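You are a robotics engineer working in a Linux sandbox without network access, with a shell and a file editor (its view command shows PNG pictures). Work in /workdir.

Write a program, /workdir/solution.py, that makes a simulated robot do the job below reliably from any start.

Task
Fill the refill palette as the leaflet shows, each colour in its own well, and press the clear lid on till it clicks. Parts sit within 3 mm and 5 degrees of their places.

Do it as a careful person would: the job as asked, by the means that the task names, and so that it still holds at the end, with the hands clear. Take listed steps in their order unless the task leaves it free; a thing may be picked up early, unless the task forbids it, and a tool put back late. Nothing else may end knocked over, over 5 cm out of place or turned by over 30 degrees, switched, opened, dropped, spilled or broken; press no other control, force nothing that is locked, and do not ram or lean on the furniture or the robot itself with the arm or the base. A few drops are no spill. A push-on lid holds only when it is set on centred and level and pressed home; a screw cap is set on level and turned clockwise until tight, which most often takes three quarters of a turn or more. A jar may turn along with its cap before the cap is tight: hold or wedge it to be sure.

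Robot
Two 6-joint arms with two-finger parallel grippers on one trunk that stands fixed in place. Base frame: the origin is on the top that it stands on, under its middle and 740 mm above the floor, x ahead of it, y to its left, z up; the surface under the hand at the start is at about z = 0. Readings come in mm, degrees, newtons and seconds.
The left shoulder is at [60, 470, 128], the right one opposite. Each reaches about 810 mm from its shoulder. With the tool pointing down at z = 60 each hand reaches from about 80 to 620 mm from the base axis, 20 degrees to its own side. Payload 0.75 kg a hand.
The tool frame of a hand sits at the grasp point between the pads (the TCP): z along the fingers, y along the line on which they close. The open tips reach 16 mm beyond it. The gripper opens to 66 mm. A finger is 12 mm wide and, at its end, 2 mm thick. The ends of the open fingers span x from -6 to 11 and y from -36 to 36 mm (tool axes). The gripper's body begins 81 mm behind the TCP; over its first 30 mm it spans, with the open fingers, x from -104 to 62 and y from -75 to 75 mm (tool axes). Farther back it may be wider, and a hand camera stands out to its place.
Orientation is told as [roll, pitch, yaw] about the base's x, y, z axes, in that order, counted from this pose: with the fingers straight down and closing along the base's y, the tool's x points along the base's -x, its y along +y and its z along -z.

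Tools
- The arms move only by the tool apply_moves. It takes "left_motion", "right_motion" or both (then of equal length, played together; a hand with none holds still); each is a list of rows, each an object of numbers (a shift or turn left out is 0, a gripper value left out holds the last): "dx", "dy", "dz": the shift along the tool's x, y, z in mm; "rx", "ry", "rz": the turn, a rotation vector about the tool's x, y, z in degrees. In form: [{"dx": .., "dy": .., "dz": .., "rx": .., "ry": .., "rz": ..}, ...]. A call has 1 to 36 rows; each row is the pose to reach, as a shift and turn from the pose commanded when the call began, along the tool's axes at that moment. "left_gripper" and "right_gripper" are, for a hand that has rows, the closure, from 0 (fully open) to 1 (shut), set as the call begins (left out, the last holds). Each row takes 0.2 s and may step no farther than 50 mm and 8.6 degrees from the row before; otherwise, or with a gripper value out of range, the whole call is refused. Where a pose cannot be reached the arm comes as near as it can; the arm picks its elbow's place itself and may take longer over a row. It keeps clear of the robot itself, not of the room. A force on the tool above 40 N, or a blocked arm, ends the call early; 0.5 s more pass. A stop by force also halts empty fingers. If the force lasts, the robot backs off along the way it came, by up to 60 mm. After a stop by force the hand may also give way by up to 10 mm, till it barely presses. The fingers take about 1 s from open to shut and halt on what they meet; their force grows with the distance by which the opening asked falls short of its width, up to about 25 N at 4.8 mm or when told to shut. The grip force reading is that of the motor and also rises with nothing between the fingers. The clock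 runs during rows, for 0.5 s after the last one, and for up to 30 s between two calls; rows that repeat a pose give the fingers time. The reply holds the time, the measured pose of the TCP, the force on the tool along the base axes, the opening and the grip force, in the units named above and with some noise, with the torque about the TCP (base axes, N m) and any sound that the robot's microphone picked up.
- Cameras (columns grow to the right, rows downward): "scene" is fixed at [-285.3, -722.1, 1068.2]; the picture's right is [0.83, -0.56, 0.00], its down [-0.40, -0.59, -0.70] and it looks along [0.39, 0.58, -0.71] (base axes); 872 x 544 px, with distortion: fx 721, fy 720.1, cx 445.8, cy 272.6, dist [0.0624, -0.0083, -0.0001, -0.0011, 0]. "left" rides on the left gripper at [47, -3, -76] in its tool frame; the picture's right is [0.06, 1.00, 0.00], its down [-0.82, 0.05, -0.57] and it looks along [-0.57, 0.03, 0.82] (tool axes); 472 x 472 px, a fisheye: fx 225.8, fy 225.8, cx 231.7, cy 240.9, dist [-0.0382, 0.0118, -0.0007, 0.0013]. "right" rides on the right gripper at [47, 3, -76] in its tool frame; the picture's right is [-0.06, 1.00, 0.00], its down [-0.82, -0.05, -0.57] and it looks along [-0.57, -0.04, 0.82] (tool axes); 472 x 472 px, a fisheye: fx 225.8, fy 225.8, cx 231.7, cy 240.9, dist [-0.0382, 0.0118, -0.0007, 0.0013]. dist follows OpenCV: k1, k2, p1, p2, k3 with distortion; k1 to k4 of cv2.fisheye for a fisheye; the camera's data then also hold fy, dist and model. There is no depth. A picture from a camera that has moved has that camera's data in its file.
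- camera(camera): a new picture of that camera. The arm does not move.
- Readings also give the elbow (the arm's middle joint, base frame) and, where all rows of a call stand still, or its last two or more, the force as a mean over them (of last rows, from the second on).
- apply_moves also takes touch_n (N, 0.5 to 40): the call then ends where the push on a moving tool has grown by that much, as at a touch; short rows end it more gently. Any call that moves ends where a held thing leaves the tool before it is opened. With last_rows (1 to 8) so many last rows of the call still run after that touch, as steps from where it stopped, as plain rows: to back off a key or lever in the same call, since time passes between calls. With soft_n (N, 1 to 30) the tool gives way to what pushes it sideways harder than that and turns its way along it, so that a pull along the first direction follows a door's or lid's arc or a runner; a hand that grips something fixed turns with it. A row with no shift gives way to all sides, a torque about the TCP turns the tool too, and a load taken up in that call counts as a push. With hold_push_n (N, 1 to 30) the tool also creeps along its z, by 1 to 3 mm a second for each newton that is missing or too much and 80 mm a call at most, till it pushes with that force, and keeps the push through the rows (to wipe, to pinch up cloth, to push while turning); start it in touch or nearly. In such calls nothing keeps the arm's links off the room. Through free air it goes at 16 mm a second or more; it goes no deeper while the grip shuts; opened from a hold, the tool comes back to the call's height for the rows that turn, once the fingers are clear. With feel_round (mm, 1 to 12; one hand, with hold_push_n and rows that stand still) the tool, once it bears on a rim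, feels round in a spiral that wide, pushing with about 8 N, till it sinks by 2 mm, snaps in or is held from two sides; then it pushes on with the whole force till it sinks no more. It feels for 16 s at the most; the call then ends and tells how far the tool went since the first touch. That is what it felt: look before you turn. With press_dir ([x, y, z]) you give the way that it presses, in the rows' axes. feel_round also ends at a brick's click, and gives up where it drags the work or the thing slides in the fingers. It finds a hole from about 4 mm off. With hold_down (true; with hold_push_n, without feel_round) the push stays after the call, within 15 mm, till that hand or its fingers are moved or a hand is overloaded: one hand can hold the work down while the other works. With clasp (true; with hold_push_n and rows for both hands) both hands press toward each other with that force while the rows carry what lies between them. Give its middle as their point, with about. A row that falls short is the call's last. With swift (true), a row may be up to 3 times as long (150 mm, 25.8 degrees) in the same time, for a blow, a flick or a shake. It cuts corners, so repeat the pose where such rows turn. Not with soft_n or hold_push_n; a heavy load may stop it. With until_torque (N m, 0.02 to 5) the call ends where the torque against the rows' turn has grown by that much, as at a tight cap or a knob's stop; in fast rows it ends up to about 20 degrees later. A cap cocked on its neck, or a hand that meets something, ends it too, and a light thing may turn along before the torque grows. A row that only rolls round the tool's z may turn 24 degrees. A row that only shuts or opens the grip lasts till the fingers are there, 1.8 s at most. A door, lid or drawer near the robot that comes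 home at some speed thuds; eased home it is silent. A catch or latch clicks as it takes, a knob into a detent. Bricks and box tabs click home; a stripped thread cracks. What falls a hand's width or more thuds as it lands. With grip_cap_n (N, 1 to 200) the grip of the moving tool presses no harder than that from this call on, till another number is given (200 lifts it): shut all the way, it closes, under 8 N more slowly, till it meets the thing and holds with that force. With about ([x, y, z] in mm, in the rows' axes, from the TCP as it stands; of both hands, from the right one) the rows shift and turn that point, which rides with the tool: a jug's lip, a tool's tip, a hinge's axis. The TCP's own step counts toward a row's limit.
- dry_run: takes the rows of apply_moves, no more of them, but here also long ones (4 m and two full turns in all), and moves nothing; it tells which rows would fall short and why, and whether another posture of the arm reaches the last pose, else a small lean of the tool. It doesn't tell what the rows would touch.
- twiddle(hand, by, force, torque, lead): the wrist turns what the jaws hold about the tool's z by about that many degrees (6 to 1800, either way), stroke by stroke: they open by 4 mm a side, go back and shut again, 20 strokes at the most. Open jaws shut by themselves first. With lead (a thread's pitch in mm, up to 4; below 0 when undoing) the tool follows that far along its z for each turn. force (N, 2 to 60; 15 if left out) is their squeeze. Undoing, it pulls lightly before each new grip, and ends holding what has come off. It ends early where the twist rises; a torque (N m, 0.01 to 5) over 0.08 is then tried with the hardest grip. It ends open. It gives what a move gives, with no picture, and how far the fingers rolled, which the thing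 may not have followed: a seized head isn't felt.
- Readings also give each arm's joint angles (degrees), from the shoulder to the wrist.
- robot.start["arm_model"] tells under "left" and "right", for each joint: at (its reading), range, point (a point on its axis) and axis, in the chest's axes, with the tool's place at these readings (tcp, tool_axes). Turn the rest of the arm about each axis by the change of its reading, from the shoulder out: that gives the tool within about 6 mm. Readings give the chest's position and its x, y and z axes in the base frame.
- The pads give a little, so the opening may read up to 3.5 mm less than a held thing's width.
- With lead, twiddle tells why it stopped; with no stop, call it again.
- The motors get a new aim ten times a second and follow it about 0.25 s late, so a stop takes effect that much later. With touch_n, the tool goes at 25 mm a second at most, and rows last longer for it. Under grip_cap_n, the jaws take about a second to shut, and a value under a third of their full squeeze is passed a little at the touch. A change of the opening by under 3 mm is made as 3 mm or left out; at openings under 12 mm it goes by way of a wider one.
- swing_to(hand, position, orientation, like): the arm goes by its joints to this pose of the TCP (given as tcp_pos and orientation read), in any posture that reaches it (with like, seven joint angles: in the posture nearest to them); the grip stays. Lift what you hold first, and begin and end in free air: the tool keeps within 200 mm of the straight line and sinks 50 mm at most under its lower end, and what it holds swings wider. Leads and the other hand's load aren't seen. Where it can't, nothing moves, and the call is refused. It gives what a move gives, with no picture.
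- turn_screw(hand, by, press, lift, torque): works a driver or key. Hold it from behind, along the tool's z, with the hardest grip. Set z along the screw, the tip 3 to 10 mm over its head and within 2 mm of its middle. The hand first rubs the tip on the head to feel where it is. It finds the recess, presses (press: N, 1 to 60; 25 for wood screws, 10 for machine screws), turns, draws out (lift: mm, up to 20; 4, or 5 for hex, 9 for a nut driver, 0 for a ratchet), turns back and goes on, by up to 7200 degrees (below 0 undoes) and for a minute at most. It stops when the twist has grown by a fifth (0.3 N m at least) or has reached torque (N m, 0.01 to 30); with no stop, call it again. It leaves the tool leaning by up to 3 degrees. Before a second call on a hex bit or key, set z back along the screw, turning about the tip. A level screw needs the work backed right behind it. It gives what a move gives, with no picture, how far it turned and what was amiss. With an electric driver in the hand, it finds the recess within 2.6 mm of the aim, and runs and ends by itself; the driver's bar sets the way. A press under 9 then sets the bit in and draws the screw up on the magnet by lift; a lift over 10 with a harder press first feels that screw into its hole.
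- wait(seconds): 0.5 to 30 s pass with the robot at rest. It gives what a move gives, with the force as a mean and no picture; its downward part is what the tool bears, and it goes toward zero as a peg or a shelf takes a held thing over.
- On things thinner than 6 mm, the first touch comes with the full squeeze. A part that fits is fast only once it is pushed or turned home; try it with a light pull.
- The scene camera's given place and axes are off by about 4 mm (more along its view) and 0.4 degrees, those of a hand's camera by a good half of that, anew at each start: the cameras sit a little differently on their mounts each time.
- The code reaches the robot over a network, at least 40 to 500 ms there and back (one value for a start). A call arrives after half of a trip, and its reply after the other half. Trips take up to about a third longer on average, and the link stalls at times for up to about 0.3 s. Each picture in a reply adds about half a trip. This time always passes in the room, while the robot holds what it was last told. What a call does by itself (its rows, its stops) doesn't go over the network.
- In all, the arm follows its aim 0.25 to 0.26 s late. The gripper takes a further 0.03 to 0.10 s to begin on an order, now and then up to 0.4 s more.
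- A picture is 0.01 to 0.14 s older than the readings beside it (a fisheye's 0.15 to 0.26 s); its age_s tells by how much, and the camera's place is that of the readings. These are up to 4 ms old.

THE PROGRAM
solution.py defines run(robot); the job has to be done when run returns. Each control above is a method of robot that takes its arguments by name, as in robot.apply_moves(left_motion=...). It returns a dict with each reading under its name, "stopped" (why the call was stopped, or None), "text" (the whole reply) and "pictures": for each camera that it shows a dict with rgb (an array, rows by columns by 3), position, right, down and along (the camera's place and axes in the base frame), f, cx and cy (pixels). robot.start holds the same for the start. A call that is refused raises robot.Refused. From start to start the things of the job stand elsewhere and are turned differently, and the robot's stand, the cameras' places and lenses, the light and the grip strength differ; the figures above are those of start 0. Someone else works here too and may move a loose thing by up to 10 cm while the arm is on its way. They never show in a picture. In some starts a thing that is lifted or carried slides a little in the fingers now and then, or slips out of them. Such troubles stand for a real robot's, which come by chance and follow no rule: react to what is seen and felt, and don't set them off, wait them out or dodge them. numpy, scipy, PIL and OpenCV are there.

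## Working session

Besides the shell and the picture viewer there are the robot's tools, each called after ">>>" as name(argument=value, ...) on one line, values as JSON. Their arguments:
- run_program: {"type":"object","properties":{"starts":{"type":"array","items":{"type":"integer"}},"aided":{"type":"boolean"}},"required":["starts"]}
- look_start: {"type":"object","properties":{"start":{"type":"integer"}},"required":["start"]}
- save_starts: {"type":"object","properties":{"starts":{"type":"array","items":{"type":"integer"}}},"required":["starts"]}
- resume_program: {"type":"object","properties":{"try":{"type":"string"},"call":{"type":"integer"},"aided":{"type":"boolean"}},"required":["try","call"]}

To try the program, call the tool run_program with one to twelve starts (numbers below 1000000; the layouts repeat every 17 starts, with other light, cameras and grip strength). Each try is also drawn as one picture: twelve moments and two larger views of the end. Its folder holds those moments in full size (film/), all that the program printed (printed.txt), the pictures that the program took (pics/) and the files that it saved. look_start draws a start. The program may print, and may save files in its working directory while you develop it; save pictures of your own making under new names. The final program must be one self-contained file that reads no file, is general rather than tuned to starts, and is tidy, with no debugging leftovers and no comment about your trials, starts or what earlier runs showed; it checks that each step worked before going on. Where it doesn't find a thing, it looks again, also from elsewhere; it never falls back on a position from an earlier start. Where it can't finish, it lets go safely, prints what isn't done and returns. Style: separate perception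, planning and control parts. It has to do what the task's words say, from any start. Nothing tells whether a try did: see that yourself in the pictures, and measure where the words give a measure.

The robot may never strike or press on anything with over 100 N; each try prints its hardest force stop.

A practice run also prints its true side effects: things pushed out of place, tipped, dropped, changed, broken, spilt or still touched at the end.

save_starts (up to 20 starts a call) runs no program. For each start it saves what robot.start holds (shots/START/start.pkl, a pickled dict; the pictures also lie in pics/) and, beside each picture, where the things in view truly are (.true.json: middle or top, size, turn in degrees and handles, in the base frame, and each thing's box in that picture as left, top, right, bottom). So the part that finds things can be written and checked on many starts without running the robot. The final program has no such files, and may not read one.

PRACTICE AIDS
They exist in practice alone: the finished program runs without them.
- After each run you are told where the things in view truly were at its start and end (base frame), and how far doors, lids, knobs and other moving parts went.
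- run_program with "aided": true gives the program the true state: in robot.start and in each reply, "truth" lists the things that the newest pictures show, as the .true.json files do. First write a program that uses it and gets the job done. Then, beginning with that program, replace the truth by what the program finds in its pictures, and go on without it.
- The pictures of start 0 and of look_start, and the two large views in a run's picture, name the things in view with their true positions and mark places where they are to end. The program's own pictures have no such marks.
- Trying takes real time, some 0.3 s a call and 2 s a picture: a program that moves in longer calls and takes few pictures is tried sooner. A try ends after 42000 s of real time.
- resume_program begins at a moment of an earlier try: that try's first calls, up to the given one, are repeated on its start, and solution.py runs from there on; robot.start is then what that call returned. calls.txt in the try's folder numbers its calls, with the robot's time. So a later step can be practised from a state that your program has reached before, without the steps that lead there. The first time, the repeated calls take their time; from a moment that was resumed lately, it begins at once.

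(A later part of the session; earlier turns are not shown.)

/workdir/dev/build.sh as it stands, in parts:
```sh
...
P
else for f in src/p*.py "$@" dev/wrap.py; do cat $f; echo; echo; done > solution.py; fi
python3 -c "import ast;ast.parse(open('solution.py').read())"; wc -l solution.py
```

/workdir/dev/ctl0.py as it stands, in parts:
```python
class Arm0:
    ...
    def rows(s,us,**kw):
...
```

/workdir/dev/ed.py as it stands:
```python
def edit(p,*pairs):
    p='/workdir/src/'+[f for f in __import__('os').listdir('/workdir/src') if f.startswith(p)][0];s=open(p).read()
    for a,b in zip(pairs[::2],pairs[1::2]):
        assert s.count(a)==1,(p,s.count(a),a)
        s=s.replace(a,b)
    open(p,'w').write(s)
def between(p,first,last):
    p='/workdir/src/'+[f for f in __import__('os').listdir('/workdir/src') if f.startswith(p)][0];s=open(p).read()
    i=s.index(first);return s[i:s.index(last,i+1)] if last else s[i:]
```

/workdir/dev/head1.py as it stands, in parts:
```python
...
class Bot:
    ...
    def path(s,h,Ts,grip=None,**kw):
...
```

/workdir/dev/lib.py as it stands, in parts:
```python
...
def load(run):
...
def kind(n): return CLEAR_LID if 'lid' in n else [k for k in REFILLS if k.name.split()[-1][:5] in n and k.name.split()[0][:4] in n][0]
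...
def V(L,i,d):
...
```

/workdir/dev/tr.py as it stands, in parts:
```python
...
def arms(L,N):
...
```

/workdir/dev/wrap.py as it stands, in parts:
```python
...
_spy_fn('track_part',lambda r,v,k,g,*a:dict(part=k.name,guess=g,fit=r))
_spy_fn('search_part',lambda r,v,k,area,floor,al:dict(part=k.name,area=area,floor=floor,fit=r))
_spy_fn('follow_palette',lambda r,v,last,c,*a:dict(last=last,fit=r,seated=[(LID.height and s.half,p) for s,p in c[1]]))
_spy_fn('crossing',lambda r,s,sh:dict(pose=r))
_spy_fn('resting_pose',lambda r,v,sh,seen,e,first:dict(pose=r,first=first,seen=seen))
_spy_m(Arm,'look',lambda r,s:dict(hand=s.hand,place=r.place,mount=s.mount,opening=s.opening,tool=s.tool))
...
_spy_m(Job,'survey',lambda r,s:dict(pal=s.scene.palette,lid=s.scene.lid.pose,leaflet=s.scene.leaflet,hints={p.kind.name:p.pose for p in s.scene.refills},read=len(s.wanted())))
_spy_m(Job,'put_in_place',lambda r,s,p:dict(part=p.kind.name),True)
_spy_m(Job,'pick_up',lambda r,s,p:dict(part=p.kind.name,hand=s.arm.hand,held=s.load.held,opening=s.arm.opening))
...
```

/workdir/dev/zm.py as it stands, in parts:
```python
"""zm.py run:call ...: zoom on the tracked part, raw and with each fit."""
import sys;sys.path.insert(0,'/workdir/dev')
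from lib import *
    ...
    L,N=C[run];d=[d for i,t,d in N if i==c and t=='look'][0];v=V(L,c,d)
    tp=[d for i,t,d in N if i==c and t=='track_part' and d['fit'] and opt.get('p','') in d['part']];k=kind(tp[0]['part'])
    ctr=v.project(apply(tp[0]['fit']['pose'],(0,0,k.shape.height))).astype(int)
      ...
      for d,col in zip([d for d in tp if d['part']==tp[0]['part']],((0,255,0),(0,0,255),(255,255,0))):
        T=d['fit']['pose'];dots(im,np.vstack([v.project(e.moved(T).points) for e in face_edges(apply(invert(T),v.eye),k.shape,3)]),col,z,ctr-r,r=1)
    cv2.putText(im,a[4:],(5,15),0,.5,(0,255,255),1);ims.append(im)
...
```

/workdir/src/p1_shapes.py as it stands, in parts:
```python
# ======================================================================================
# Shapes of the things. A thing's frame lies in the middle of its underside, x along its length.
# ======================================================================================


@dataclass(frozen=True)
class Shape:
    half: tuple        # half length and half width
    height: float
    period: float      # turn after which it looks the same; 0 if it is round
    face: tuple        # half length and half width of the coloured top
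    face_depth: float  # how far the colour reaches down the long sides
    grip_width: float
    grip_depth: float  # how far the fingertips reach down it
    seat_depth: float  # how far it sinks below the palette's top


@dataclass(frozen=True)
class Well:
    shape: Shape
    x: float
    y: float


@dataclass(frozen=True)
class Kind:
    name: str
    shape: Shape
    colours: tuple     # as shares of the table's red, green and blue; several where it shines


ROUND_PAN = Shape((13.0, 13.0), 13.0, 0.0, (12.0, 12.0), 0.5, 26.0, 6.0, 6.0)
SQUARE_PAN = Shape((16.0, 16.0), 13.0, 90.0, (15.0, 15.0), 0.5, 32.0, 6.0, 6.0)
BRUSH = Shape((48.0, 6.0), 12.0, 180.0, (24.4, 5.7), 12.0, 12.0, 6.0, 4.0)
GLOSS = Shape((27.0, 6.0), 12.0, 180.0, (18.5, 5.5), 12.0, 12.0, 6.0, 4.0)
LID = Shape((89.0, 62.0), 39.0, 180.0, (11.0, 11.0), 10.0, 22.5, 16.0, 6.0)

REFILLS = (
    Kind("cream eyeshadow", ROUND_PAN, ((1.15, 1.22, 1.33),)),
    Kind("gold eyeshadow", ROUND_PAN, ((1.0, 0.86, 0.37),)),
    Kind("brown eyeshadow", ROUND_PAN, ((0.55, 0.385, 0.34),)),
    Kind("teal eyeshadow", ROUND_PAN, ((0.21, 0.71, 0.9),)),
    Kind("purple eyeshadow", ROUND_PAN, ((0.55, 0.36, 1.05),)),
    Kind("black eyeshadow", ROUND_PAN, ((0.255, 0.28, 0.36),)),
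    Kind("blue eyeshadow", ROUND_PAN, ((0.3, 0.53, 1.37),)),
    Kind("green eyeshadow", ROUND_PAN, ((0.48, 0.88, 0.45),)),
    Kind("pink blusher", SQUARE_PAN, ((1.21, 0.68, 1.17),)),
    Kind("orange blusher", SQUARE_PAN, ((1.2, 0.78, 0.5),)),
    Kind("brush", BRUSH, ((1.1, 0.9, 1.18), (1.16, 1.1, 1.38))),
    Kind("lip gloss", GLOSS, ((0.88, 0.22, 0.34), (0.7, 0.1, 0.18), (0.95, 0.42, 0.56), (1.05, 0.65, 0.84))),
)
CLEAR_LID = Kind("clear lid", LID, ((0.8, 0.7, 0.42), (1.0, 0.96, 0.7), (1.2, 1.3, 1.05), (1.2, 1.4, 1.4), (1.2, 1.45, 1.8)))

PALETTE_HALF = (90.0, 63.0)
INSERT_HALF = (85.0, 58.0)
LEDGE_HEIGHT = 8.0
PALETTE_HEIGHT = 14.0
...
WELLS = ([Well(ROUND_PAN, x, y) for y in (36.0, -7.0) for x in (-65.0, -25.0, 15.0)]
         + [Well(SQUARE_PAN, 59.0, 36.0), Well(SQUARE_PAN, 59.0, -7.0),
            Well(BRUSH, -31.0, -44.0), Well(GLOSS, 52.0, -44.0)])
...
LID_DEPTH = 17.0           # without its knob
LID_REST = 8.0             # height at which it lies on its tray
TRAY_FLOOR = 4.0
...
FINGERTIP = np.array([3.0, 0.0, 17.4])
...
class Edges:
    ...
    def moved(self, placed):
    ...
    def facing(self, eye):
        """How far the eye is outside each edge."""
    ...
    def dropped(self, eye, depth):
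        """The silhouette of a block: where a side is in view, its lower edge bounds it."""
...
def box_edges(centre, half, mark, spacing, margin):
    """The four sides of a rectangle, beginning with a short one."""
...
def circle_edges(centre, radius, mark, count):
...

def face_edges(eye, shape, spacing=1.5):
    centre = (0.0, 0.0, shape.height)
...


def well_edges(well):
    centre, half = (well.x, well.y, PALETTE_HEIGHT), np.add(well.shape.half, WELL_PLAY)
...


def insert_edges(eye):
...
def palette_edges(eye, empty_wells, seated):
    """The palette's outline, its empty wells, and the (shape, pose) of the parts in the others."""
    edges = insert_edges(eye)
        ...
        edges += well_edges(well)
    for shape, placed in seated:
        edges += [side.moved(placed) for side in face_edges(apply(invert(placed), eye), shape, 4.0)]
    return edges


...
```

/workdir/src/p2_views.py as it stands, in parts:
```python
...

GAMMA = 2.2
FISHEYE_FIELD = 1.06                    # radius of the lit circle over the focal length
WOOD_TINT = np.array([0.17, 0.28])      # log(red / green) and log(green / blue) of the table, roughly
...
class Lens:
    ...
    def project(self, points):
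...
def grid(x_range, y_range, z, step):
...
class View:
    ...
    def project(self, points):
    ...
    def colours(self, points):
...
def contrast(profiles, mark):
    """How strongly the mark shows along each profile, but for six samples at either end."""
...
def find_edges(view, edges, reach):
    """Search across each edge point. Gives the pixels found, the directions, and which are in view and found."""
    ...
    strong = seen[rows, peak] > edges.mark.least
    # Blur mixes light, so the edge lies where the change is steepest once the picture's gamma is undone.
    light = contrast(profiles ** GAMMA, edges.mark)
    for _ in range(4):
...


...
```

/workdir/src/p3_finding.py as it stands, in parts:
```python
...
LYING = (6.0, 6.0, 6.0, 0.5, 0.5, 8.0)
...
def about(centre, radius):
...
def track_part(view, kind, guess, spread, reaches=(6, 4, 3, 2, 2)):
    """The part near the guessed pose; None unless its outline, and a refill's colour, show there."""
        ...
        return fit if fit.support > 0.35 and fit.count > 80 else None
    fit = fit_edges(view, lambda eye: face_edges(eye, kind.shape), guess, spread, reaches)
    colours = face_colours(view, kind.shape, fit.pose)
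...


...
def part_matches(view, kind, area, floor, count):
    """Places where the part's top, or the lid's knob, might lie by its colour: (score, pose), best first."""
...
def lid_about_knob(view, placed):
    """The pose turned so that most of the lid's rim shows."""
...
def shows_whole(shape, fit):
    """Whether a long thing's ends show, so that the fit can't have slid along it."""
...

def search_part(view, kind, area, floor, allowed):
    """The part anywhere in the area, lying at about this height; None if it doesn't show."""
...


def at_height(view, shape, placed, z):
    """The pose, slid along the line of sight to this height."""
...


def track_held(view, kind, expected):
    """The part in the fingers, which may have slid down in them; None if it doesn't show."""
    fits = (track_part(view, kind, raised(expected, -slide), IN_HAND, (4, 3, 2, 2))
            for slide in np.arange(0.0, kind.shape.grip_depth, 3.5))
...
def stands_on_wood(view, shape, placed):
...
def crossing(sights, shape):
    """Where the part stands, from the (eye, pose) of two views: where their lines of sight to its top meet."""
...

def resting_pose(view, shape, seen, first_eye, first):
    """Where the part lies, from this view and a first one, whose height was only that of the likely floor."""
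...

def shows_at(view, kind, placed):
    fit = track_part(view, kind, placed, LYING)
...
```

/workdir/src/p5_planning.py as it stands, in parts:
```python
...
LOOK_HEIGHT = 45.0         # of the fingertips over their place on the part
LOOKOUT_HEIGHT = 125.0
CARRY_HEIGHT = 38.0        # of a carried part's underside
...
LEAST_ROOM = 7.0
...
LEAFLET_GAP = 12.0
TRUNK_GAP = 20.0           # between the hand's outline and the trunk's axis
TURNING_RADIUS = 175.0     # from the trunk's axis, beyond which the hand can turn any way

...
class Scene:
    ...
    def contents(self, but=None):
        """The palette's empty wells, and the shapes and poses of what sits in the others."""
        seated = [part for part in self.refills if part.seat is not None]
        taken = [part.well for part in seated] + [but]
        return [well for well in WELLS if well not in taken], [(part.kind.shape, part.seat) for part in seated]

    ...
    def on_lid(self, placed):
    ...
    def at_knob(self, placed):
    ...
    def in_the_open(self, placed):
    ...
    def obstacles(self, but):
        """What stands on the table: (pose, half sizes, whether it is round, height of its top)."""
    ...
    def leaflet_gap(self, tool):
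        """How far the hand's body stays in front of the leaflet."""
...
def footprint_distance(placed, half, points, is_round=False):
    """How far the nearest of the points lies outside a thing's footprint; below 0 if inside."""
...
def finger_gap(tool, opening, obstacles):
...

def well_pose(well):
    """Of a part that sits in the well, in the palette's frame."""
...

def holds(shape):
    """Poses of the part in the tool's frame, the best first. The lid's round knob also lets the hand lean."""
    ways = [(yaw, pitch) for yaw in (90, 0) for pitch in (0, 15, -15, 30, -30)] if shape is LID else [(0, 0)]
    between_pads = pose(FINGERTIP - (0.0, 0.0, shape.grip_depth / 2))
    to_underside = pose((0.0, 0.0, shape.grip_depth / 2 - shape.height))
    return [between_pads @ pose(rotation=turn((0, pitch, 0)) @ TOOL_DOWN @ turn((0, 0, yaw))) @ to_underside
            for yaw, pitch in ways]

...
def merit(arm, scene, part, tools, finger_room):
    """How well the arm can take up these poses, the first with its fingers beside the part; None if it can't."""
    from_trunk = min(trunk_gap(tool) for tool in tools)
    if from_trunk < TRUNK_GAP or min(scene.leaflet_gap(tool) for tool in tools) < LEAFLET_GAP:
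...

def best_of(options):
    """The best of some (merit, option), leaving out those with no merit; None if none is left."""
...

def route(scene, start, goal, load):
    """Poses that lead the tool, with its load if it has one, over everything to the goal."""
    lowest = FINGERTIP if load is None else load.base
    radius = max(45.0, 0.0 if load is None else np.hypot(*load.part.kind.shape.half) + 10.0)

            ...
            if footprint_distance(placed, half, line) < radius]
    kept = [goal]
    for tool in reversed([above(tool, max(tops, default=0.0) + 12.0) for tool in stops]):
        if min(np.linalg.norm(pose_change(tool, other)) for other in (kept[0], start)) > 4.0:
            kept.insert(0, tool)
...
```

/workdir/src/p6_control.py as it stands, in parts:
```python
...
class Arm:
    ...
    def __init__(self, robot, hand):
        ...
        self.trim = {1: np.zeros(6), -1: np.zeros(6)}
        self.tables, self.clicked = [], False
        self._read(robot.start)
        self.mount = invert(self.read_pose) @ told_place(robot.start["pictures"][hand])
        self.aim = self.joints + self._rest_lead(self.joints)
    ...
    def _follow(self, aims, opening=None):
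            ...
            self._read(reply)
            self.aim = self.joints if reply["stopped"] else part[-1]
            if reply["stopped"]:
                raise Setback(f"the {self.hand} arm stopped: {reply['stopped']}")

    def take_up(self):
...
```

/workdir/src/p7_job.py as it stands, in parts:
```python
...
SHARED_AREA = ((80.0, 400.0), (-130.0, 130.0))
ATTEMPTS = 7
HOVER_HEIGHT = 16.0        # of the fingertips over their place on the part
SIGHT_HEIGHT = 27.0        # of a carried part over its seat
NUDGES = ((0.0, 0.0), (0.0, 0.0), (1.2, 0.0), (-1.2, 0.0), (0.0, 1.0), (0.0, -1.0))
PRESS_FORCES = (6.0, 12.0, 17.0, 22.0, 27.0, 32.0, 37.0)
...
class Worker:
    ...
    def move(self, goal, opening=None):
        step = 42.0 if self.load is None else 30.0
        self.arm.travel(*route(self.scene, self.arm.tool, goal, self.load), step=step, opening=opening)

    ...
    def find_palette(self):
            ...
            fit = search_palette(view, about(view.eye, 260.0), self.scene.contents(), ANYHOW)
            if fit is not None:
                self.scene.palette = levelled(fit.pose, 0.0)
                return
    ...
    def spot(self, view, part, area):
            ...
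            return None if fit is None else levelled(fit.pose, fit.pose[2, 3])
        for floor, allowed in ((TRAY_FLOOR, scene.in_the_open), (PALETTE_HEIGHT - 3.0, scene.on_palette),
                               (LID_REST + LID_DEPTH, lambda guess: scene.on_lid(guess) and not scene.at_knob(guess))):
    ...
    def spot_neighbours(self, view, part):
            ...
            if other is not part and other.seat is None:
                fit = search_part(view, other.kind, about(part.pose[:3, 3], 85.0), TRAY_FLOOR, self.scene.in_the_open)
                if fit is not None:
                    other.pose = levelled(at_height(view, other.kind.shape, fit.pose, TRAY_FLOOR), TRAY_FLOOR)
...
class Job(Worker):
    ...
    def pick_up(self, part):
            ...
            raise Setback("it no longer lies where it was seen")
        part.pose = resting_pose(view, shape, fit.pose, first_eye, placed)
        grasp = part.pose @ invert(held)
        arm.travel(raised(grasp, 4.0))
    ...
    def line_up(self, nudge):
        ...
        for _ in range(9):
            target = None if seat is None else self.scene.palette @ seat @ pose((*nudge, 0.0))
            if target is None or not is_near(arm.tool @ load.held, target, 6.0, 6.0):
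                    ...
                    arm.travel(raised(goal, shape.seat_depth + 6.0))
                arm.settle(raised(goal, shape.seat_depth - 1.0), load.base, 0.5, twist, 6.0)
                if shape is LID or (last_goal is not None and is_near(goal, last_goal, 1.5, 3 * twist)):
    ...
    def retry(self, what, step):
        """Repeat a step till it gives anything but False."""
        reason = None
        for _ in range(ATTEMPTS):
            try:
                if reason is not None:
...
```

View /tmp/a.png

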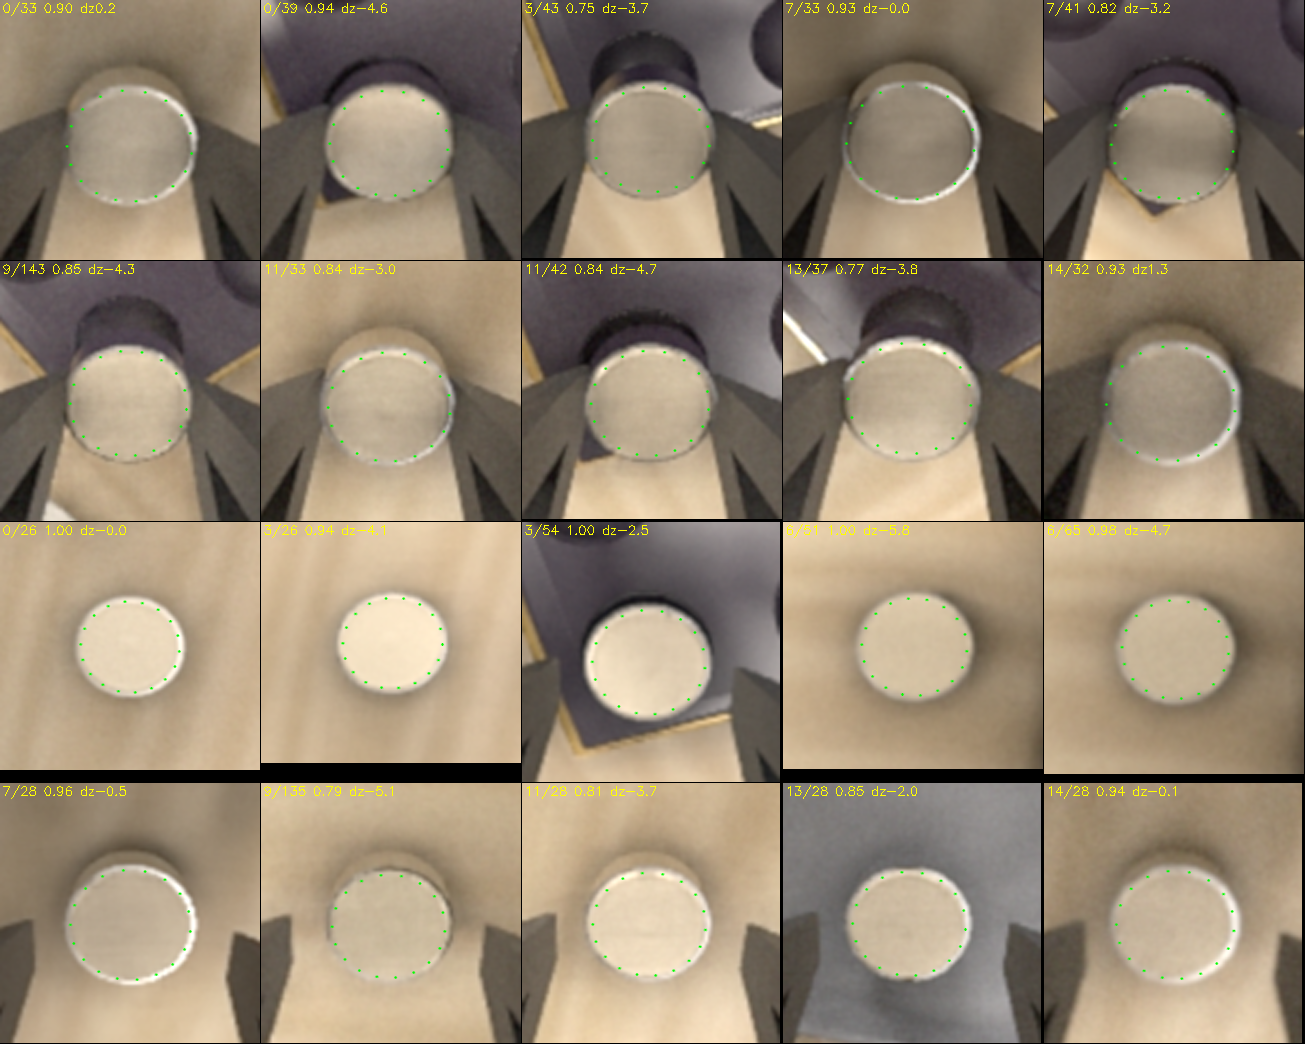

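```bash
cd /workdir; cp -r src tmp/src_v3; python3 - <<'P'
import sys;sys.path.insert(0,'dev')
from ed import *
marks=between('p1','@dataclass(frozen=True)\nclass Mark:','@dataclass\nclass Edges:')
edit('p1',marks,'')
edit('p1','''@dataclass(frozen=True)
class Kind:
    name: str
    shape: Shape
    colours: tuple     # as shares of the table's red, green and blue; several where it shines
''','''@dataclass(frozen=True)
class Mark:
    """How an edge shows, going outward: as a step or a thin line towards a colour, or as the end of a face."""
    style: str
    cue: tuple
    least: float
    gamma: float = GAMMA   # the power of the picture's values that blur mixes evenly
    beyond: float = 0.0    # how far outside a face's outline it lies


@dataclass(frozen=True)
class Kind:
    name: str
    shape: Shape
    colours: tuple     # as shares of the table's red, green and blue; several where it shines
    mark: Mark         # of its top's outline


WELL_RIM = Mark("step", (0.33, 0.33, 0.33), 0.012)
INSERT_SIDE = Mark("step", (1.0, 0.0, 0.0), 0.02)
BASE_SIDE = Mark("step", (-0.6, 0.0, 1.0), 0.012)
FINGER_SIDE = Mark("step", (0.33, 0.33, 0.33), 0.04)
LID_WALL = Mark("step", (-0.33, -0.33, -0.33), 0.008)
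GOLD_LINE = Mark("line", (0.8, 0.0, -1.0), 0.008)
GOLD_BAND = Mark("step", (-0.3, 1.0, -0.7), 0.015)
PAPER_END = Mark("step", (0.0, 0.0, -1.0), 0.03)
PRINT_END = Mark("step", (0.0, 0.0, 1.0), 0.1)
METAL_RIM_END = Mark("step", (0.2, 0.0, -1.0), 0.025, beyond=0.65)
FACE_END = Mark("face", (), 0.03)


def coloured_pan(name, shape, colour):
    """Its metal rim may be of any brightness, so its outline is taken where the colour fades to grey."""
    gamma = 1.2
    own, grey = np.power(colour, gamma), unit(np.power(GREY, gamma))
    chroma = own - (own @ grey) * grey
    return Kind(name, shape, (colour,), Mark("step", tuple(-unit(chroma)), 0.04 * np.linalg.norm(chroma), gamma))
''')
edit('p1',between('p1','REFILLS = (','PALETTE_HALF ='),'''REFILLS = (
    Kind("cream eyeshadow", ROUND_PAN, ((1.15, 1.22, 1.33),), METAL_RIM_END),
    Kind("black eyeshadow", ROUND_PAN, ((0.255, 0.28, 0.36),), FACE_END),
    coloured_pan("gold eyeshadow", ROUND_PAN, (1.0, 0.86, 0.37)),
    coloured_pan("brown eyeshadow", ROUND_PAN, (0.55, 0.385, 0.34)),
    coloured_pan("teal eyeshadow", ROUND_PAN, (0.21, 0.71, 0.9)),
    coloured_pan("purple eyeshadow", ROUND_PAN, (0.55, 0.36, 1.05)),
    coloured_pan("blue eyeshadow", ROUND_PAN, (0.3, 0.53, 1.37)),
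    coloured_pan("green eyeshadow", ROUND_PAN, (0.48, 0.88, 0.45)),
    coloured_pan("pink blusher", SQUARE_PAN, (1.21, 0.68, 1.17)),
    coloured_pan("orange blusher", SQUARE_PAN, (1.2, 0.78, 0.5)),
    Kind("brush", BRUSH, ((1.1, 0.9, 1.18), (1.16, 1.1, 1.38)), FACE_END),
    Kind("lip gloss", GLOSS, ((0.88, 0.22, 0.34), (0.7, 0.1, 0.18), (0.95, 0.42, 0.56), (1.05, 0.65, 0.84)), FACE_END),
)
KNOB_COLOURS = ((0.8, 0.7, 0.42), (1.0, 0.96, 0.7), (1.2, 1.3, 1.05), (1.2, 1.4, 1.4), (1.2, 1.45, 1.8))
CLEAR_LID = Kind("clear lid", LID, KNOB_COLOURS, GOLD_LINE)

''')
edit('p1','''# ======================================================================================


@dataclass(frozen=True)
class Shape:''','''# ======================================================================================

GAMMA = 2.2
GREY = (0.85, 1.0, 1.3)    # colours are given as shares of the table's red, green and blue


@dataclass(frozen=True)
class Shape:''','''    colours: tuple     # as shares of the table's red, green and blue; several where it shines''','''    colours: tuple     # several where it shines''')
edit('p1',between('p1','def face_edges(','def well_edges('),'''def face_edges(eye, kind, spacing=1.5):
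    shape = kind.shape
    centre, half = (0.0, 0.0, shape.height), np.add(shape.face, kind.mark.beyond)
    if not shape.period:
        rim, = circle_edges(centre, half[0], kind.mark, int(6 * shape.face[0] / spacing))
        return [rim.dropped(eye, shape.face_depth)]
    end_mark = kind.mark if shape is SQUARE_PAN else GOLD_BAND
    ends = box_edges(centre, half, end_mark, spacing * half[1] / half[0], 1.5)[::2]
    sides = box_edges(centre, half, kind.mark, spacing, 1.5)[1::2]
    return ends + [side.dropped(eye, shape.face_depth) for side in sides]


''')
edit('p1','and the (shape, pose) of the parts','and the (kind, pose) of the parts','''    for shape, placed in seated:
        edges += [side.moved(placed) for side in face_edges(apply(invert(placed), eye), shape, 4.0)]''','''    for kind, placed in seated:
        edges += [side.moved(placed) for side in face_edges(apply(invert(placed), eye), kind, 4.0)]''')
edit('p2','GAMMA = 2.2\n','','''    # Blur mixes light, so the edge lies where the change is steepest once the picture's gamma is undone.
    light = contrast(profiles ** GAMMA, edges.mark)''','''    light = contrast(profiles ** edges.mark.gamma, edges.mark)''')
edit('p3','face_edges(eye, kind.shape)','face_edges(eye, kind)')
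edit('p5','and the shapes and poses of what sits','and the kinds and poses of what sits','[(part.kind.shape, part.seat) for part in seated]','[(part.kind, part.seat) for part in seated]')
import re
for f in ('dev/lib.py','dev/zm.py'):
    s=open(f).read().replace('v.eye),k.shape','v.eye),k');open(f,'w').write(s)
s=open('dev/wrap.py').read().replace('[(LID.height and s.half,p) for s,p in c[1]]','[(s.name,p) for s,p in c[1]]');open('dev/wrap.py','w').write(s)
P
cat > dev/y12.py <<'P'
"""Resting heights from two views, and seated checks, with the present marks."""
import sys;sys.path.insert(0,'/workdir/dev')
from lib import *
A=[];B=[]
for run in sys.argv[1:]:
    L,N=load(run);looks={i:d for i,t,d in N if t=='look'};order=sorted(looks);cur=None
    for i,tag,d in N:
        if tag=='put_in_place': cur=d['part']
        if tag!='crossing' or 'lid' in cur: continue
        k=kind(cur);j=order[order.index(i)-1];seated=any(t=='follow_palette' and a==i for a,t,e in N);S=[];wood=None
        for c in (j,i):
            tp=[e for a,t,e in N if a==c and t=='track_part' and e['fit'] and e['part']==cur and np.linalg.norm(e['fit']['pose'][:2,3]-(d['pose'][:2,3] if not seated else e['fit']['pose'][:2,3]))<12]
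            if not tp: break
            v=V(L,c,looks[c]);e=max(tp,key=lambda e:e['fit']['count']);f=track_part(v,k,e['guess'],LYING,(9,6,4,2,2))
            if f is None: print('none',run,c,cur);break
            if c==j: wood=stands_on_wood(v,k.shape,f.pose)
            P=[e['fit']['pose'] for a,t,e in N if a==c and t=='follow_palette'][0] if seated else np.eye(4)
            S.append((apply(invert(P),v.eye),invert(P)@f.pose))
        if len(S)<2: continue
        t=[t for t in L[i][2]['truth'] if cur.split()[-1][:5] in t['name'] and cur.split()[0][:4] in t['name']]
        if not t: continue
        z=min((0,4,8,10,14),key=lambda h:abs(h-(t[0]['centre'][2]-k.shape.height/2)-.2));X=crossing(S,k.shape)
        w=min(WELLS,key=lambda w:np.hypot(w.x-X[0,3],w.y-X[1,3]))
        (B if seated else A).append((run,i,cur,z,d['pose'][2,3]-z,X[2,3]-z,wood,X[0,3]-w.x,X[1,3]-w.y))
for nm,R in (('rest',A),('seat',B)):
    for kd in REFILLS:
        r=np.array([x[4:6] for x in R if x[2]==kd.name])
        if len(r): print(nm,kd.name,len(r),'old',r[:,0].mean().round(1),r[:,0].std().round(1),np.abs(r[:,0]).max().round(1),'new',r[:,1].mean().round(1),r[:,1].std().round(1),np.abs(r[:,1]).max().round(1), np.abs([x[7:] for x in R if x[2]==kd.name]).max(0) if nm=='seat' else '')
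print('wood wrong',[x[:4]+(x[6],) for x in A if (x[3]==0)!=x[6]])
P
python3 dev/y12.py 016_start{0,3,6,7,9,11,13,14}
```

```text
rest cream eyeshadow 10 old -1.8 1.8 5.0 new -0.8 0.9 2.8 
rest black eyeshadow 8 old -0.1 0.7 1.6 new -0.1 0.7 1.6 
rest gold eyeshadow 8 old -0.4 0.3 0.9 new -0.1 0.3 0.5 
rest brown eyeshadow 8 old -0.5 0.6 1.2 new -0.7 0.4 1.6 
rest teal eyeshadow 8 old -0.6 0.7 1.7 new -0.6 0.6 1.3 
rest purple eyeshadow 9 old 0.2 1.5 3.6 new -0.4 0.6 1.5 
rest pink blusher 11 old -0.5 0.8 1.5 new -0.2 0.7 1.5 
rest orange blusher 9 old -0.8 1.1 2.4 new -0.9 1.1 3.2 
rest brush 11 old -0.1 0.8 1.4 new -0.1 0.8 1.4 
rest lip gloss 11 old 0.3 1.1 2.2 new 0.3 1.2 2.2 
seat cream eyeshadow 7 old -0.8 0.5 1.6 new -0.7 0.4 1.3 [0.5  0.54]
seat black eyeshadow 8 old -0.2 0.3 1.0 new -0.2 0.3 1.0 [0.44 0.45]
seat gold eyeshadow 8 old -0.0 1.0 1.3 new 0.1 0.4 0.7 [0.68 0.78]
seat brown eyeshadow 8 old -0.4 0.5 1.0 new -0.4 0.8 1.8 [0.95 1.06]
seat teal eyeshadow 8 old 0.3 1.1 1.7 new 0.4 0.3 1.0 [0.45 0.41]
seat purple eyeshadow 8 old 0.4 0.6 1.3 new 0.1 0.3 0.6 [0.6  0.91]
seat pink blusher 11 old 2.1 1.9 5.3 new 0.1 0.2 0.5 [0.5  0.51]
seat orange blusher 8 old -0.3 0.4 0.8 new -0.1 0.4 0.6 [0.65 0.66]
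seat brush 8 old -0.1 0.8 1.7 new -0.1 0.7 1.7 [1.38 0.81]
seat lip gloss 8 old -0.8 0.8 1.8 new -0.8 0.8 1.9 [1.13 0.97]
wood wrong []
```

```bash
cd /workdir; python3 - <<'P'
import sys;sys.path.insert(0,'dev')
from lib import *
L,N=load('016_start11');ims=[]
cs=[(i,d) for i,t,d in N if t=='follow_palette' and d['fit']]
looks={i:d for i,t,d in N if t=='look'}
for i,d in [cs[k] for k in (2,3,10,14)]:
    v=V(L,i,looks[i]);P=d['fit']['pose']
    g=grid((-92,92),(-66,66),14.0,0.27)[::-1];c,s=v.colours(apply(P,g))
    im=(np.clip(c*s[...,None]*1.3,0,1)**.7*255).astype(np.uint8)[...,::-1].copy();ims.append(im)
cv2.imwrite('/tmp/a.png',np.vstack([np.hstack(ims[:2]),np.hstack(ims[2:])]))
P
```

```text
(no output)
```

View /tmp/a.png

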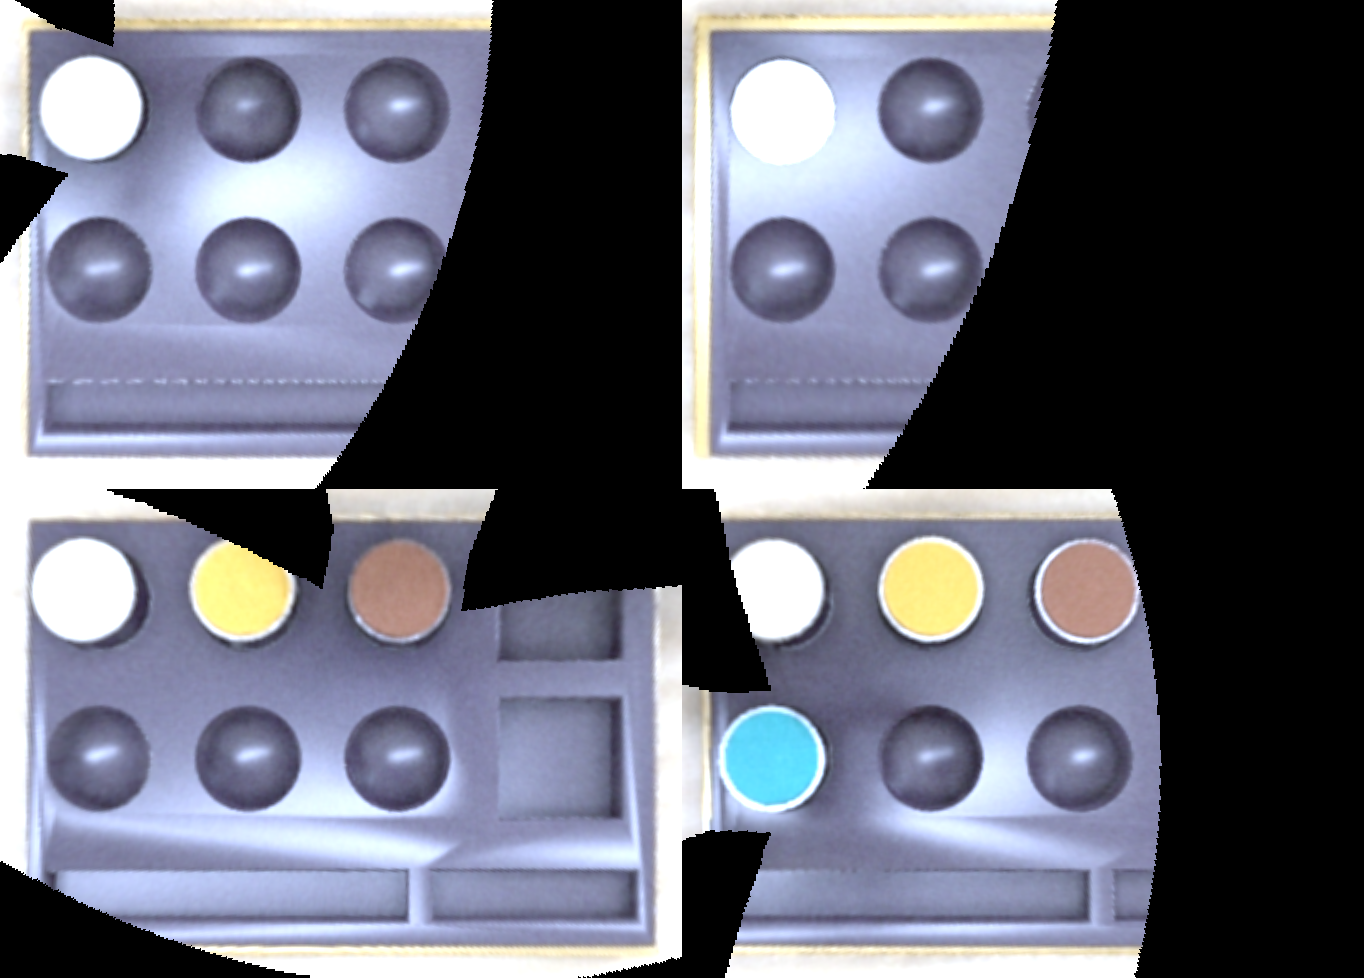

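```bash
cd /workdir; cat > dev/y13.py <<'P'
"""Arrival errors (radial, tangential) in the first sink, call by call; and residuals of the palette's edges."""
import sys;sys.path.insert(0,'/workdir/dev')
from lib import *
from tr import arms
R=[];res={}
for run in sys.argv[1:]:
    L,N=load(run);A=arms(L,N);looks={i:d for i,t,d in N if t=='look'}
    for k,(i,tag,d) in enumerate(N):
        if tag=='put_in_place': part=d['part']
        if tag=='pick_up': a=A[d['hand']]
        if tag=='line_up' and d['target'] is not None and 'lid' not in part and N[k+1][1]=='sink':
            tg=d['target'][:3,3];u=unit((tg-a.chain.points[SHOULDER])*(1,1,0));w=np.cross((0,0,1),u);e=N[k+1][2];j=N[k+1][0]
            c0=max(c for c in range(i+1) if L[c][0]=='apply_moves');rows=[]
            for c in [c0]+list(range(j-e['calls']+1,j+1)):
                a._read(L[c][2]);p=apply(a.tool,d['held'][:3,3])-tg;rows.append((p@u,p@w,p[2],*a.joints))
            R.append((run,i,np.array(rows),N[k+2][1]=='sink'))
    for i,tag,d in N:
        if tag=='follow_palette' and d['fit'] and i%4==0 and len(d['seated'])<5:
            v=V(L,i,looks[i]);P=d['fit']['pose'];eye=apply(invert(P),v.eye)
            groups={'round':sum([well_edges(w) for w in WELLS[4:6]],[]),'square':sum([well_edges(w) for w in WELLS[6:8]],[]),'bar':sum([well_edges(w) for w in WELLS[8:]],[]),'insert':insert_edges(eye)}
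            for g,E in groups.items():
                for e in E:
                    e=e.moved(P);f,ac,iv,good=find_edges(v,e,2.5);px=v.project(e.points);sc=((v.project(e.points+np.cross(e.tangents,(0,0,1))*.1)-px)*ac).sum(1)/.1
                    near=e.facing(v.eye)>0
                    for nn in (0,1): res.setdefault((g,nn),[]).extend((((f-px)*ac).sum(1)/sc)[good&(near==nn)])
first=np.array([r[2][1,:3] for r in R]);start=np.array([r[2][0,:3] for r in R]);ok=np.array([r[3] for r in R])
print('start',start.mean(0),start.std(0));print('after 1st nudge',first.mean(0),first.std(0));print('ok',first[ok].mean(0),first[ok].std(0),'miss',first[~ok].mean(0),first[~ok].std(0))
dq=np.array([r[2][1,3:]-r[2][0,3:] for r in R]);print('dq',dq.mean(0),dq.std(0))
for k,v in res.items(): print(k,len(v),np.round(np.percentile(v,(25,50,75)),2))
P
python3 dev/y13.py 016_start{0,3,6,7,9,11,13,14}
```

```text
start [ 1.43  0.02 10.6 ] [0.38 0.23 1.33]
after 1st nudge [0.03 0.05 4.22] [0.73 0.47 1.75]
ok [-0.23  0.13  3.73] [0.49 0.38 1.56] miss [ 0.95 -0.23  5.89] [0.7  0.64 1.28]
dq [ 0.    0.77 -0.03 -0.01  0.02 -0.02] [0.05 0.25 0.2  0.08 0.17 0.11]
('round', 0) 1164 [-0.11  0.    0.1 ]
('round', 1) 452 [-0.25 -0.14 -0.05]
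('square', 0) 558 [-0.36 -0.14  0.14]
('square', 1) 372 [-0.87 -0.25  0.1 ]
('bar', 0) 1010 [-0.44 -0.2   0.12]
('bar', 1) 908 [-0.79 -0.21  0.  ]
('insert', 0) 2759 [-0.12 -0.01  0.11]Traceback (most recent call last):
  File "/workdir/dev/y13.py", line 29, in <module>
    for k,v in res.items(): print(k,len(v),np.round(np.percentile(v,(25,50,75)),2))
                                                    ~~~~~~~~~~~~~^^^^^^^^^^^^^^
    return _quantile_unchecked(
        a, q, axis, out, overwrite_input, method, keepdims, weights)
    return _ureduce(a,
                    func=_quantile_ureduce_func,
    ...<5 lines>...
                    overwrite_input=overwrite_input,
                    method=method)
    r = func(a, **kwargs)
    result = _quantile(arr,
                       quantiles=q,
    ...<2 lines>...
                       out=out,
                       weights=wgt)
    slices_having_nans = np.isnan(arr[-1, ...])
                                  ~~~^^^^^^^^^
IndexError: index -1 is out of bounds for axis 0 with size 0
```

```bash
cd /workdir; python3 - <<'P'
import sys;sys.path.insert(0,'dev')
from ed import *
edit('p5','''TRUNK_GAP = 20.0           # between the hand's outline and the trunk's axis
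''','''TRUNK_GAP = 30.0           # between the hand's outline and the trunk's axis
HAND_CORE = (22.0, 60.0)   # half sizes of the part of the hand that must stay ...
BASE_GAP = 118.0           # ... this far from the axis of the arm's own base
BASE_RADIUS = 185.0        # within which the tool passes over that base, at the lookouts' height
''','''def well_pose(well):''','''def base_gap(arm, tool):
    return min(footprint_distance(tool @ pose((0.0, 0.0, z)), HAND_CORE, arm.chain.points[SHOULDER]) for z in (-60.0, -190.0))


def well_pose(well):''')
edit('p5',between('p5','def holds(shape):','    between_pads ='),'''def holds(shape):
    """Poses of the part in the tool's frame, the best first: the hand leans only where it has to."""
    if shape is LID:
        ways = [(yaw, pitch) for yaw in (90, 0) for pitch in (0, 15, -15, 30, -30)]
    else:
        ways = [(0, pitch) for pitch in (0, 15, -15)]
''')
edit('p5',between('p5','    from_trunk = min(trunk_gap','def best_of('),'''    from_body = min(min(trunk_gap(tool) - TRUNK_GAP, base_gap(arm, tool) - BASE_GAP) for tool in tools) - arm.caution
    if from_body < 0 or min(scene.leaflet_gap(tool) for tool in tools) < LEAFLET_GAP:
        return None
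    room = min(arm.chain.room(tool) for tool in tools) - arm.caution
    if room < LEAST_ROOM:
        return None
    gap = finger_gap(tools[0], part.kind.shape.grip_width + 2 * finger_room, scene.obstacles(part))
    turning = abs(wrap(yaw_of(tools[0]) - yaw_of(arm.tool)))
    return min(room, 25.0) / 10 + min(from_body, 35.0) / 10 + min(gap, 5.0) - turning / 120


''')
edit('p5','''def route(scene, start, goal, load):
    """Poses that lead the tool, with its load if it has one, over everything to the goal."""
    lowest = FINGERTIP if load is None else load.base
''','''def route(arm, scene, goal, load):
    """Poses that lead the tool, with its load if it has one, over everything to the goal."""
    start, lowest = arm.tool, FINGERTIP if load is None else load.base
''','''    kept = [goal]
    for tool in reversed([above(tool, max(tops, default=0.0) + 12.0) for tool in stops]):
''','''    stops = [above(tool, max(tops, default=0.0) + 12.0) for tool in stops]
    if long_way and np.linalg.norm((line - arm.chain.points[SHOULDER])[:, :2], axis=1).min() < BASE_RADIUS:
        stops = [raised(tool, max(0.0, LOOKOUT_HEIGHT - tool[2, 3])) for tool in stops]
    kept = [goal]
    for tool in reversed(stops):
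''','LOOKOUT_HEIGHT = 125.0','LOOKOUT_HEIGHT = 128.0')
edit('p7','route(self.scene, self.arm.tool, goal, self.load)','route(self.arm, self.scene, goal, self.load)')
edit('p6','''        self.tables, self.clicked = [], False
''','''        self.tables, self.clicked = [], False
        self.caution = 0.0       # added to the planner's margins after the arm has fallen short
''','''            self.aim = self.joints if reply["stopped"] else part[-1]
            if reply["stopped"]:
                raise Setback(f"the {self.hand} arm stopped: {reply['stopped']}")
''','''            self.aim = part[-1]
            if "out of reach" in reply["text"]:
                self.aim, self.caution = self.joints, self.caution + 5.0
                raise Setback(f"the {self.hand} arm can't get there")
            if reply["stopped"]:
                self.aim = self.joints
                raise Setback(f"the {self.hand} arm stopped: {reply['stopped']}")
''')
edit('p7','''        reason = None
        for _ in range(ATTEMPTS):''','''        reason = None
        self.arm.caution = self.idle_arm.caution = 0.0
        for _ in range(ATTEMPTS):''')
# stricter search
edit('p3',between('p3','def search_part(','def at_height('),'''def search_part(view, kind, area, floor, allowed, least=0.0):
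    """The part anywhere in the area, lying at about this height; None unless it shows more plainly than least."""
    best = None
    for score, guess in part_matches(view, kind, area, floor, 5):
        if score > least and allowed(guess):
            guess = lid_about_knob(view, guess) if kind.shape is LID else guess
            fit = track_part(view, kind, guess, LYING, (5, 4, 3, 2, 2) if view.lens.fisheye else (2, 2))
            if fit is not None and shows_whole(kind.shape, fit) and score * fit.whole > least:
                least, best = score * fit.whole, fit
    return best


''')
edit('p3',between('p3','def resting_pose(','def shows_at('),'''def resting_pose(view, shape, seen, first_eye, first, floor_known):
    """Where the part lies, from this view and a first one, whose height was that of the likely floor."""
    if shape is LID:
        return levelled(seen, seen[2, 3])
    floor = first[2, 3]
    rise = crossing([(first_eye, first), (view.eye, seen)], shape)[2, 3] - floor
    height = max(0.0, floor + (rise / 4 if floor_known and rise < 4.5 else rise))
    return levelled(at_height(view, shape, seen, height), height)


''','IN_HAND, (4, 3, 2, 2))','IN_HAND, (6, 4, 2, 2))')
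edit('p7','first_eye, placed)\n','first_eye, placed, self.scene.in_the_open(placed))\n')
edit('p7',between('p7','        for floor, allowed in (','            if fit is not None:\n                floor = 0.0'),'''        places = ((TRAY_FLOOR, scene.in_the_open, PLAIN), (PALETTE_HEIGHT - 3.0, scene.on_palette, VERY_PLAIN),
                  (LID_REST + LID_DEPTH, lambda guess: scene.on_lid(guess) and not scene.at_knob(guess), PLAIN))
        for floor, allowed, least in places:
            fit = search_part(view, part.kind, area, floor, allowed, least)
''','''                fit = search_part(view, other.kind, about(part.pose[:3, 3], 85.0), TRAY_FLOOR, self.scene.in_the_open)
''','''                area = about(part.pose[:3, 3], 85.0)
                fit = search_part(view, other.kind, area, TRAY_FLOOR, self.scene.in_the_open, VERY_PLAIN)
''','''ATTEMPTS = 7
''','''ATTEMPTS = 7
PLAIN, VERY_PLAIN = 0.23, 0.36     # how well a refill's colour and outline must show together
''','''shape.seat_depth - 1.0), load.base''','''shape.seat_depth - 0.3), load.base''',
'NUDGES = ((0.0, 0.0), (0.0, 0.0), (1.2, 0.0), (-1.2, 0.0), (0.0, 1.0), (0.0, -1.0))','NUDGES = ((0.0, 0.0), (0.0, 0.0), (0.7, 0.7), (-0.7, -0.7), (0.7, -0.7), (-0.7, 0.7))',
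'self.scene.palette @ seat @ pose((*nudge, 0.0))','self.scene.palette @ pose((*nudge, 0.0)) @ seat')
s=open('dev/wrap.py').read().replace("lambda r,v,k,area,floor,al:","lambda r,v,k,area,floor,*a:").replace("lambda r,v,sh,seen,e,first:","lambda r,v,sh,seen,e,first,*a:");open('dev/wrap.py','w').write(s)
P
cat dev/x10.py; grep -l "out of reach" runs/016_*/printed.txt
```

```text
import sys;sys.path.insert(0,'/workdir/dev')
from lib import *
import time
for r in ():
    L,N=load(r)
    for i,tag,d in N:
        if tag in('shut','lifted','carry25') and d['hand']=='right':
            k=kind(d['part']);f=track_part(V(L,i,d),k,d['tool']@d['held'],IN_HAND);print(k.name,tag,np.round(f.shares,2))
# planning on the true layouts
class R: pass
ORDER=['cream','gold','brown','teal','purple','black','pink','orange','brush','gloss']
for s in range(17):
    r=R();r.start=shots(s);A=[Arm(r,'left'),Arm(r,'right')];S=Scene();T=truths(s);t0=time.time()
    t=T['refill palette'];S.palette=flat_pose(*t['centre'][:2],0,t['yaw'])
    S.leaflet=search_leaflet(SV(r.start['pictures']['scene']),LEAFLET_AREA).pose
    t=T['clear palette lid'];S.lid.pose=flat_pose(*t['centre'][:2],8,t['yaw'])
    for p in S.refills:
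        t=[t for n,t in T.items() if p.kind.name.split()[-1][:5] in n and p.kind.name.split()[0][:4] in n]
        if t and t[0]['centre'][1]>-500: p.pose=flat_pose(*t[0]['centre'][:2],4 if t[0]['centre'][2]>8 else 0,t[0]['yaw'])
        for w,n in zip(WELLS,ORDER):
            if n in p.kind.name: p.well=w
    out=[]
    for p in [p for p in S.refills if p.well]+[S.lid]:
        pl=plan_taking(A,S,p)
        if pl is None: out.append(p.kind.name[:4]+':NONE');continue
        a,held,placed=pl;seat=plan_placing(a,S,p,held);tool=placed@invert(held)
        if seat is None: out.append(p.kind.name[:4]+':relay-'+a.hand)
        elif p is S.lid: out.append('lid:%s pitch %d yaw %d room %d turn %d'%(a.hand,tilt_of(held),yaw_of(held),a.chain.room(raised(S.palette@seat@invert(held),38)),wrap(yaw_of(S.palette@seat)-yaw_of(placed))))
        elif a.hand=='right' or p.kind.shape.period==180: out.append('%s:%s trunk %d'%(p.kind.name[:4],a.hand,trunk_gap(tool)))
        if seat is not None: p.seat=seat
    print(s,out,'%.0fs'%(time.time()-t0),[len(reading_views(a,S)) for a in A])
```

```bash
cd /workdir && ls && ls src dev && wc -l src/* && cat dev/build.sh
```

```text
dev
pics
runs
shots
solution.py
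src
start0
tmp
dev:
base0.py
base1.py
build.sh
cam0.py
ctl0.py
ed.py
head1.py
j1.py
j2.py
j3.py
j4.py
j5.py
kin0.py
lib.py
nd.py
ov.py
plot.py
sheet.py
sm.py
t1.py
t10.py
t2.pkl
t2.py
t3.py
t4.py
t5.py
t6.py
t7.py
t8.py
t9.py
th.py
tr.py
u1.py
u2.pkl
u2.py
u3.py
u4.py
u5.py
u6.py
u7.py
u8.py
v1.py
v2.py
v3.py
v4.py
v5.py
v6.py
v7.py
v8.py
v9.py
w1.py
w2.py
w3.py
wrap.py
x1.py
x10.py
x11.py
x2.py
x3.py
x4.py
x5.py
x6.py
x7.py
x8.py
x9.py
y1.py
y10.py
y11.py
y12.py
y13.py
y2.py
y3.py
y4.py
y5.py
y6.py
y7.py
y8.py
y9.py
zm.py

src:
p0_geometry.py
p1_shapes.py
p2_views.py
p3_finding.py
p4_arm_model.py
p5_planning.py
p6_control.py
p7_job.py
  100 src/p0_geometry.py
  232 src/p1_shapes.py
  201 src/p2_views.py
  279 src/p3_finding.py
  113 src/p4_arm_model.py
  295 src/p5_planning.py
  184 src/p6_control.py
  439 src/p7_job.py
 1843 total
#!/bin/bash
# build.sh [extra files...]: practice build; build.sh final: the plain program
cd /workdir
if [ "$1" = final ]; then python3 - <<'P'
import glob
open('solution.py','w').write('\n\n\n'.join(open(f).read().strip('\n') for f in sorted(glob.glob('src/p*.py')))+'\n')
P
else for f in src/p*.py "$@" dev/wrap.py; do cat $f; echo; echo; done > solution.py; fi
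python3 -c "import ast;ast.parse(open('solution.py').read())"; wc -l solution.py
```

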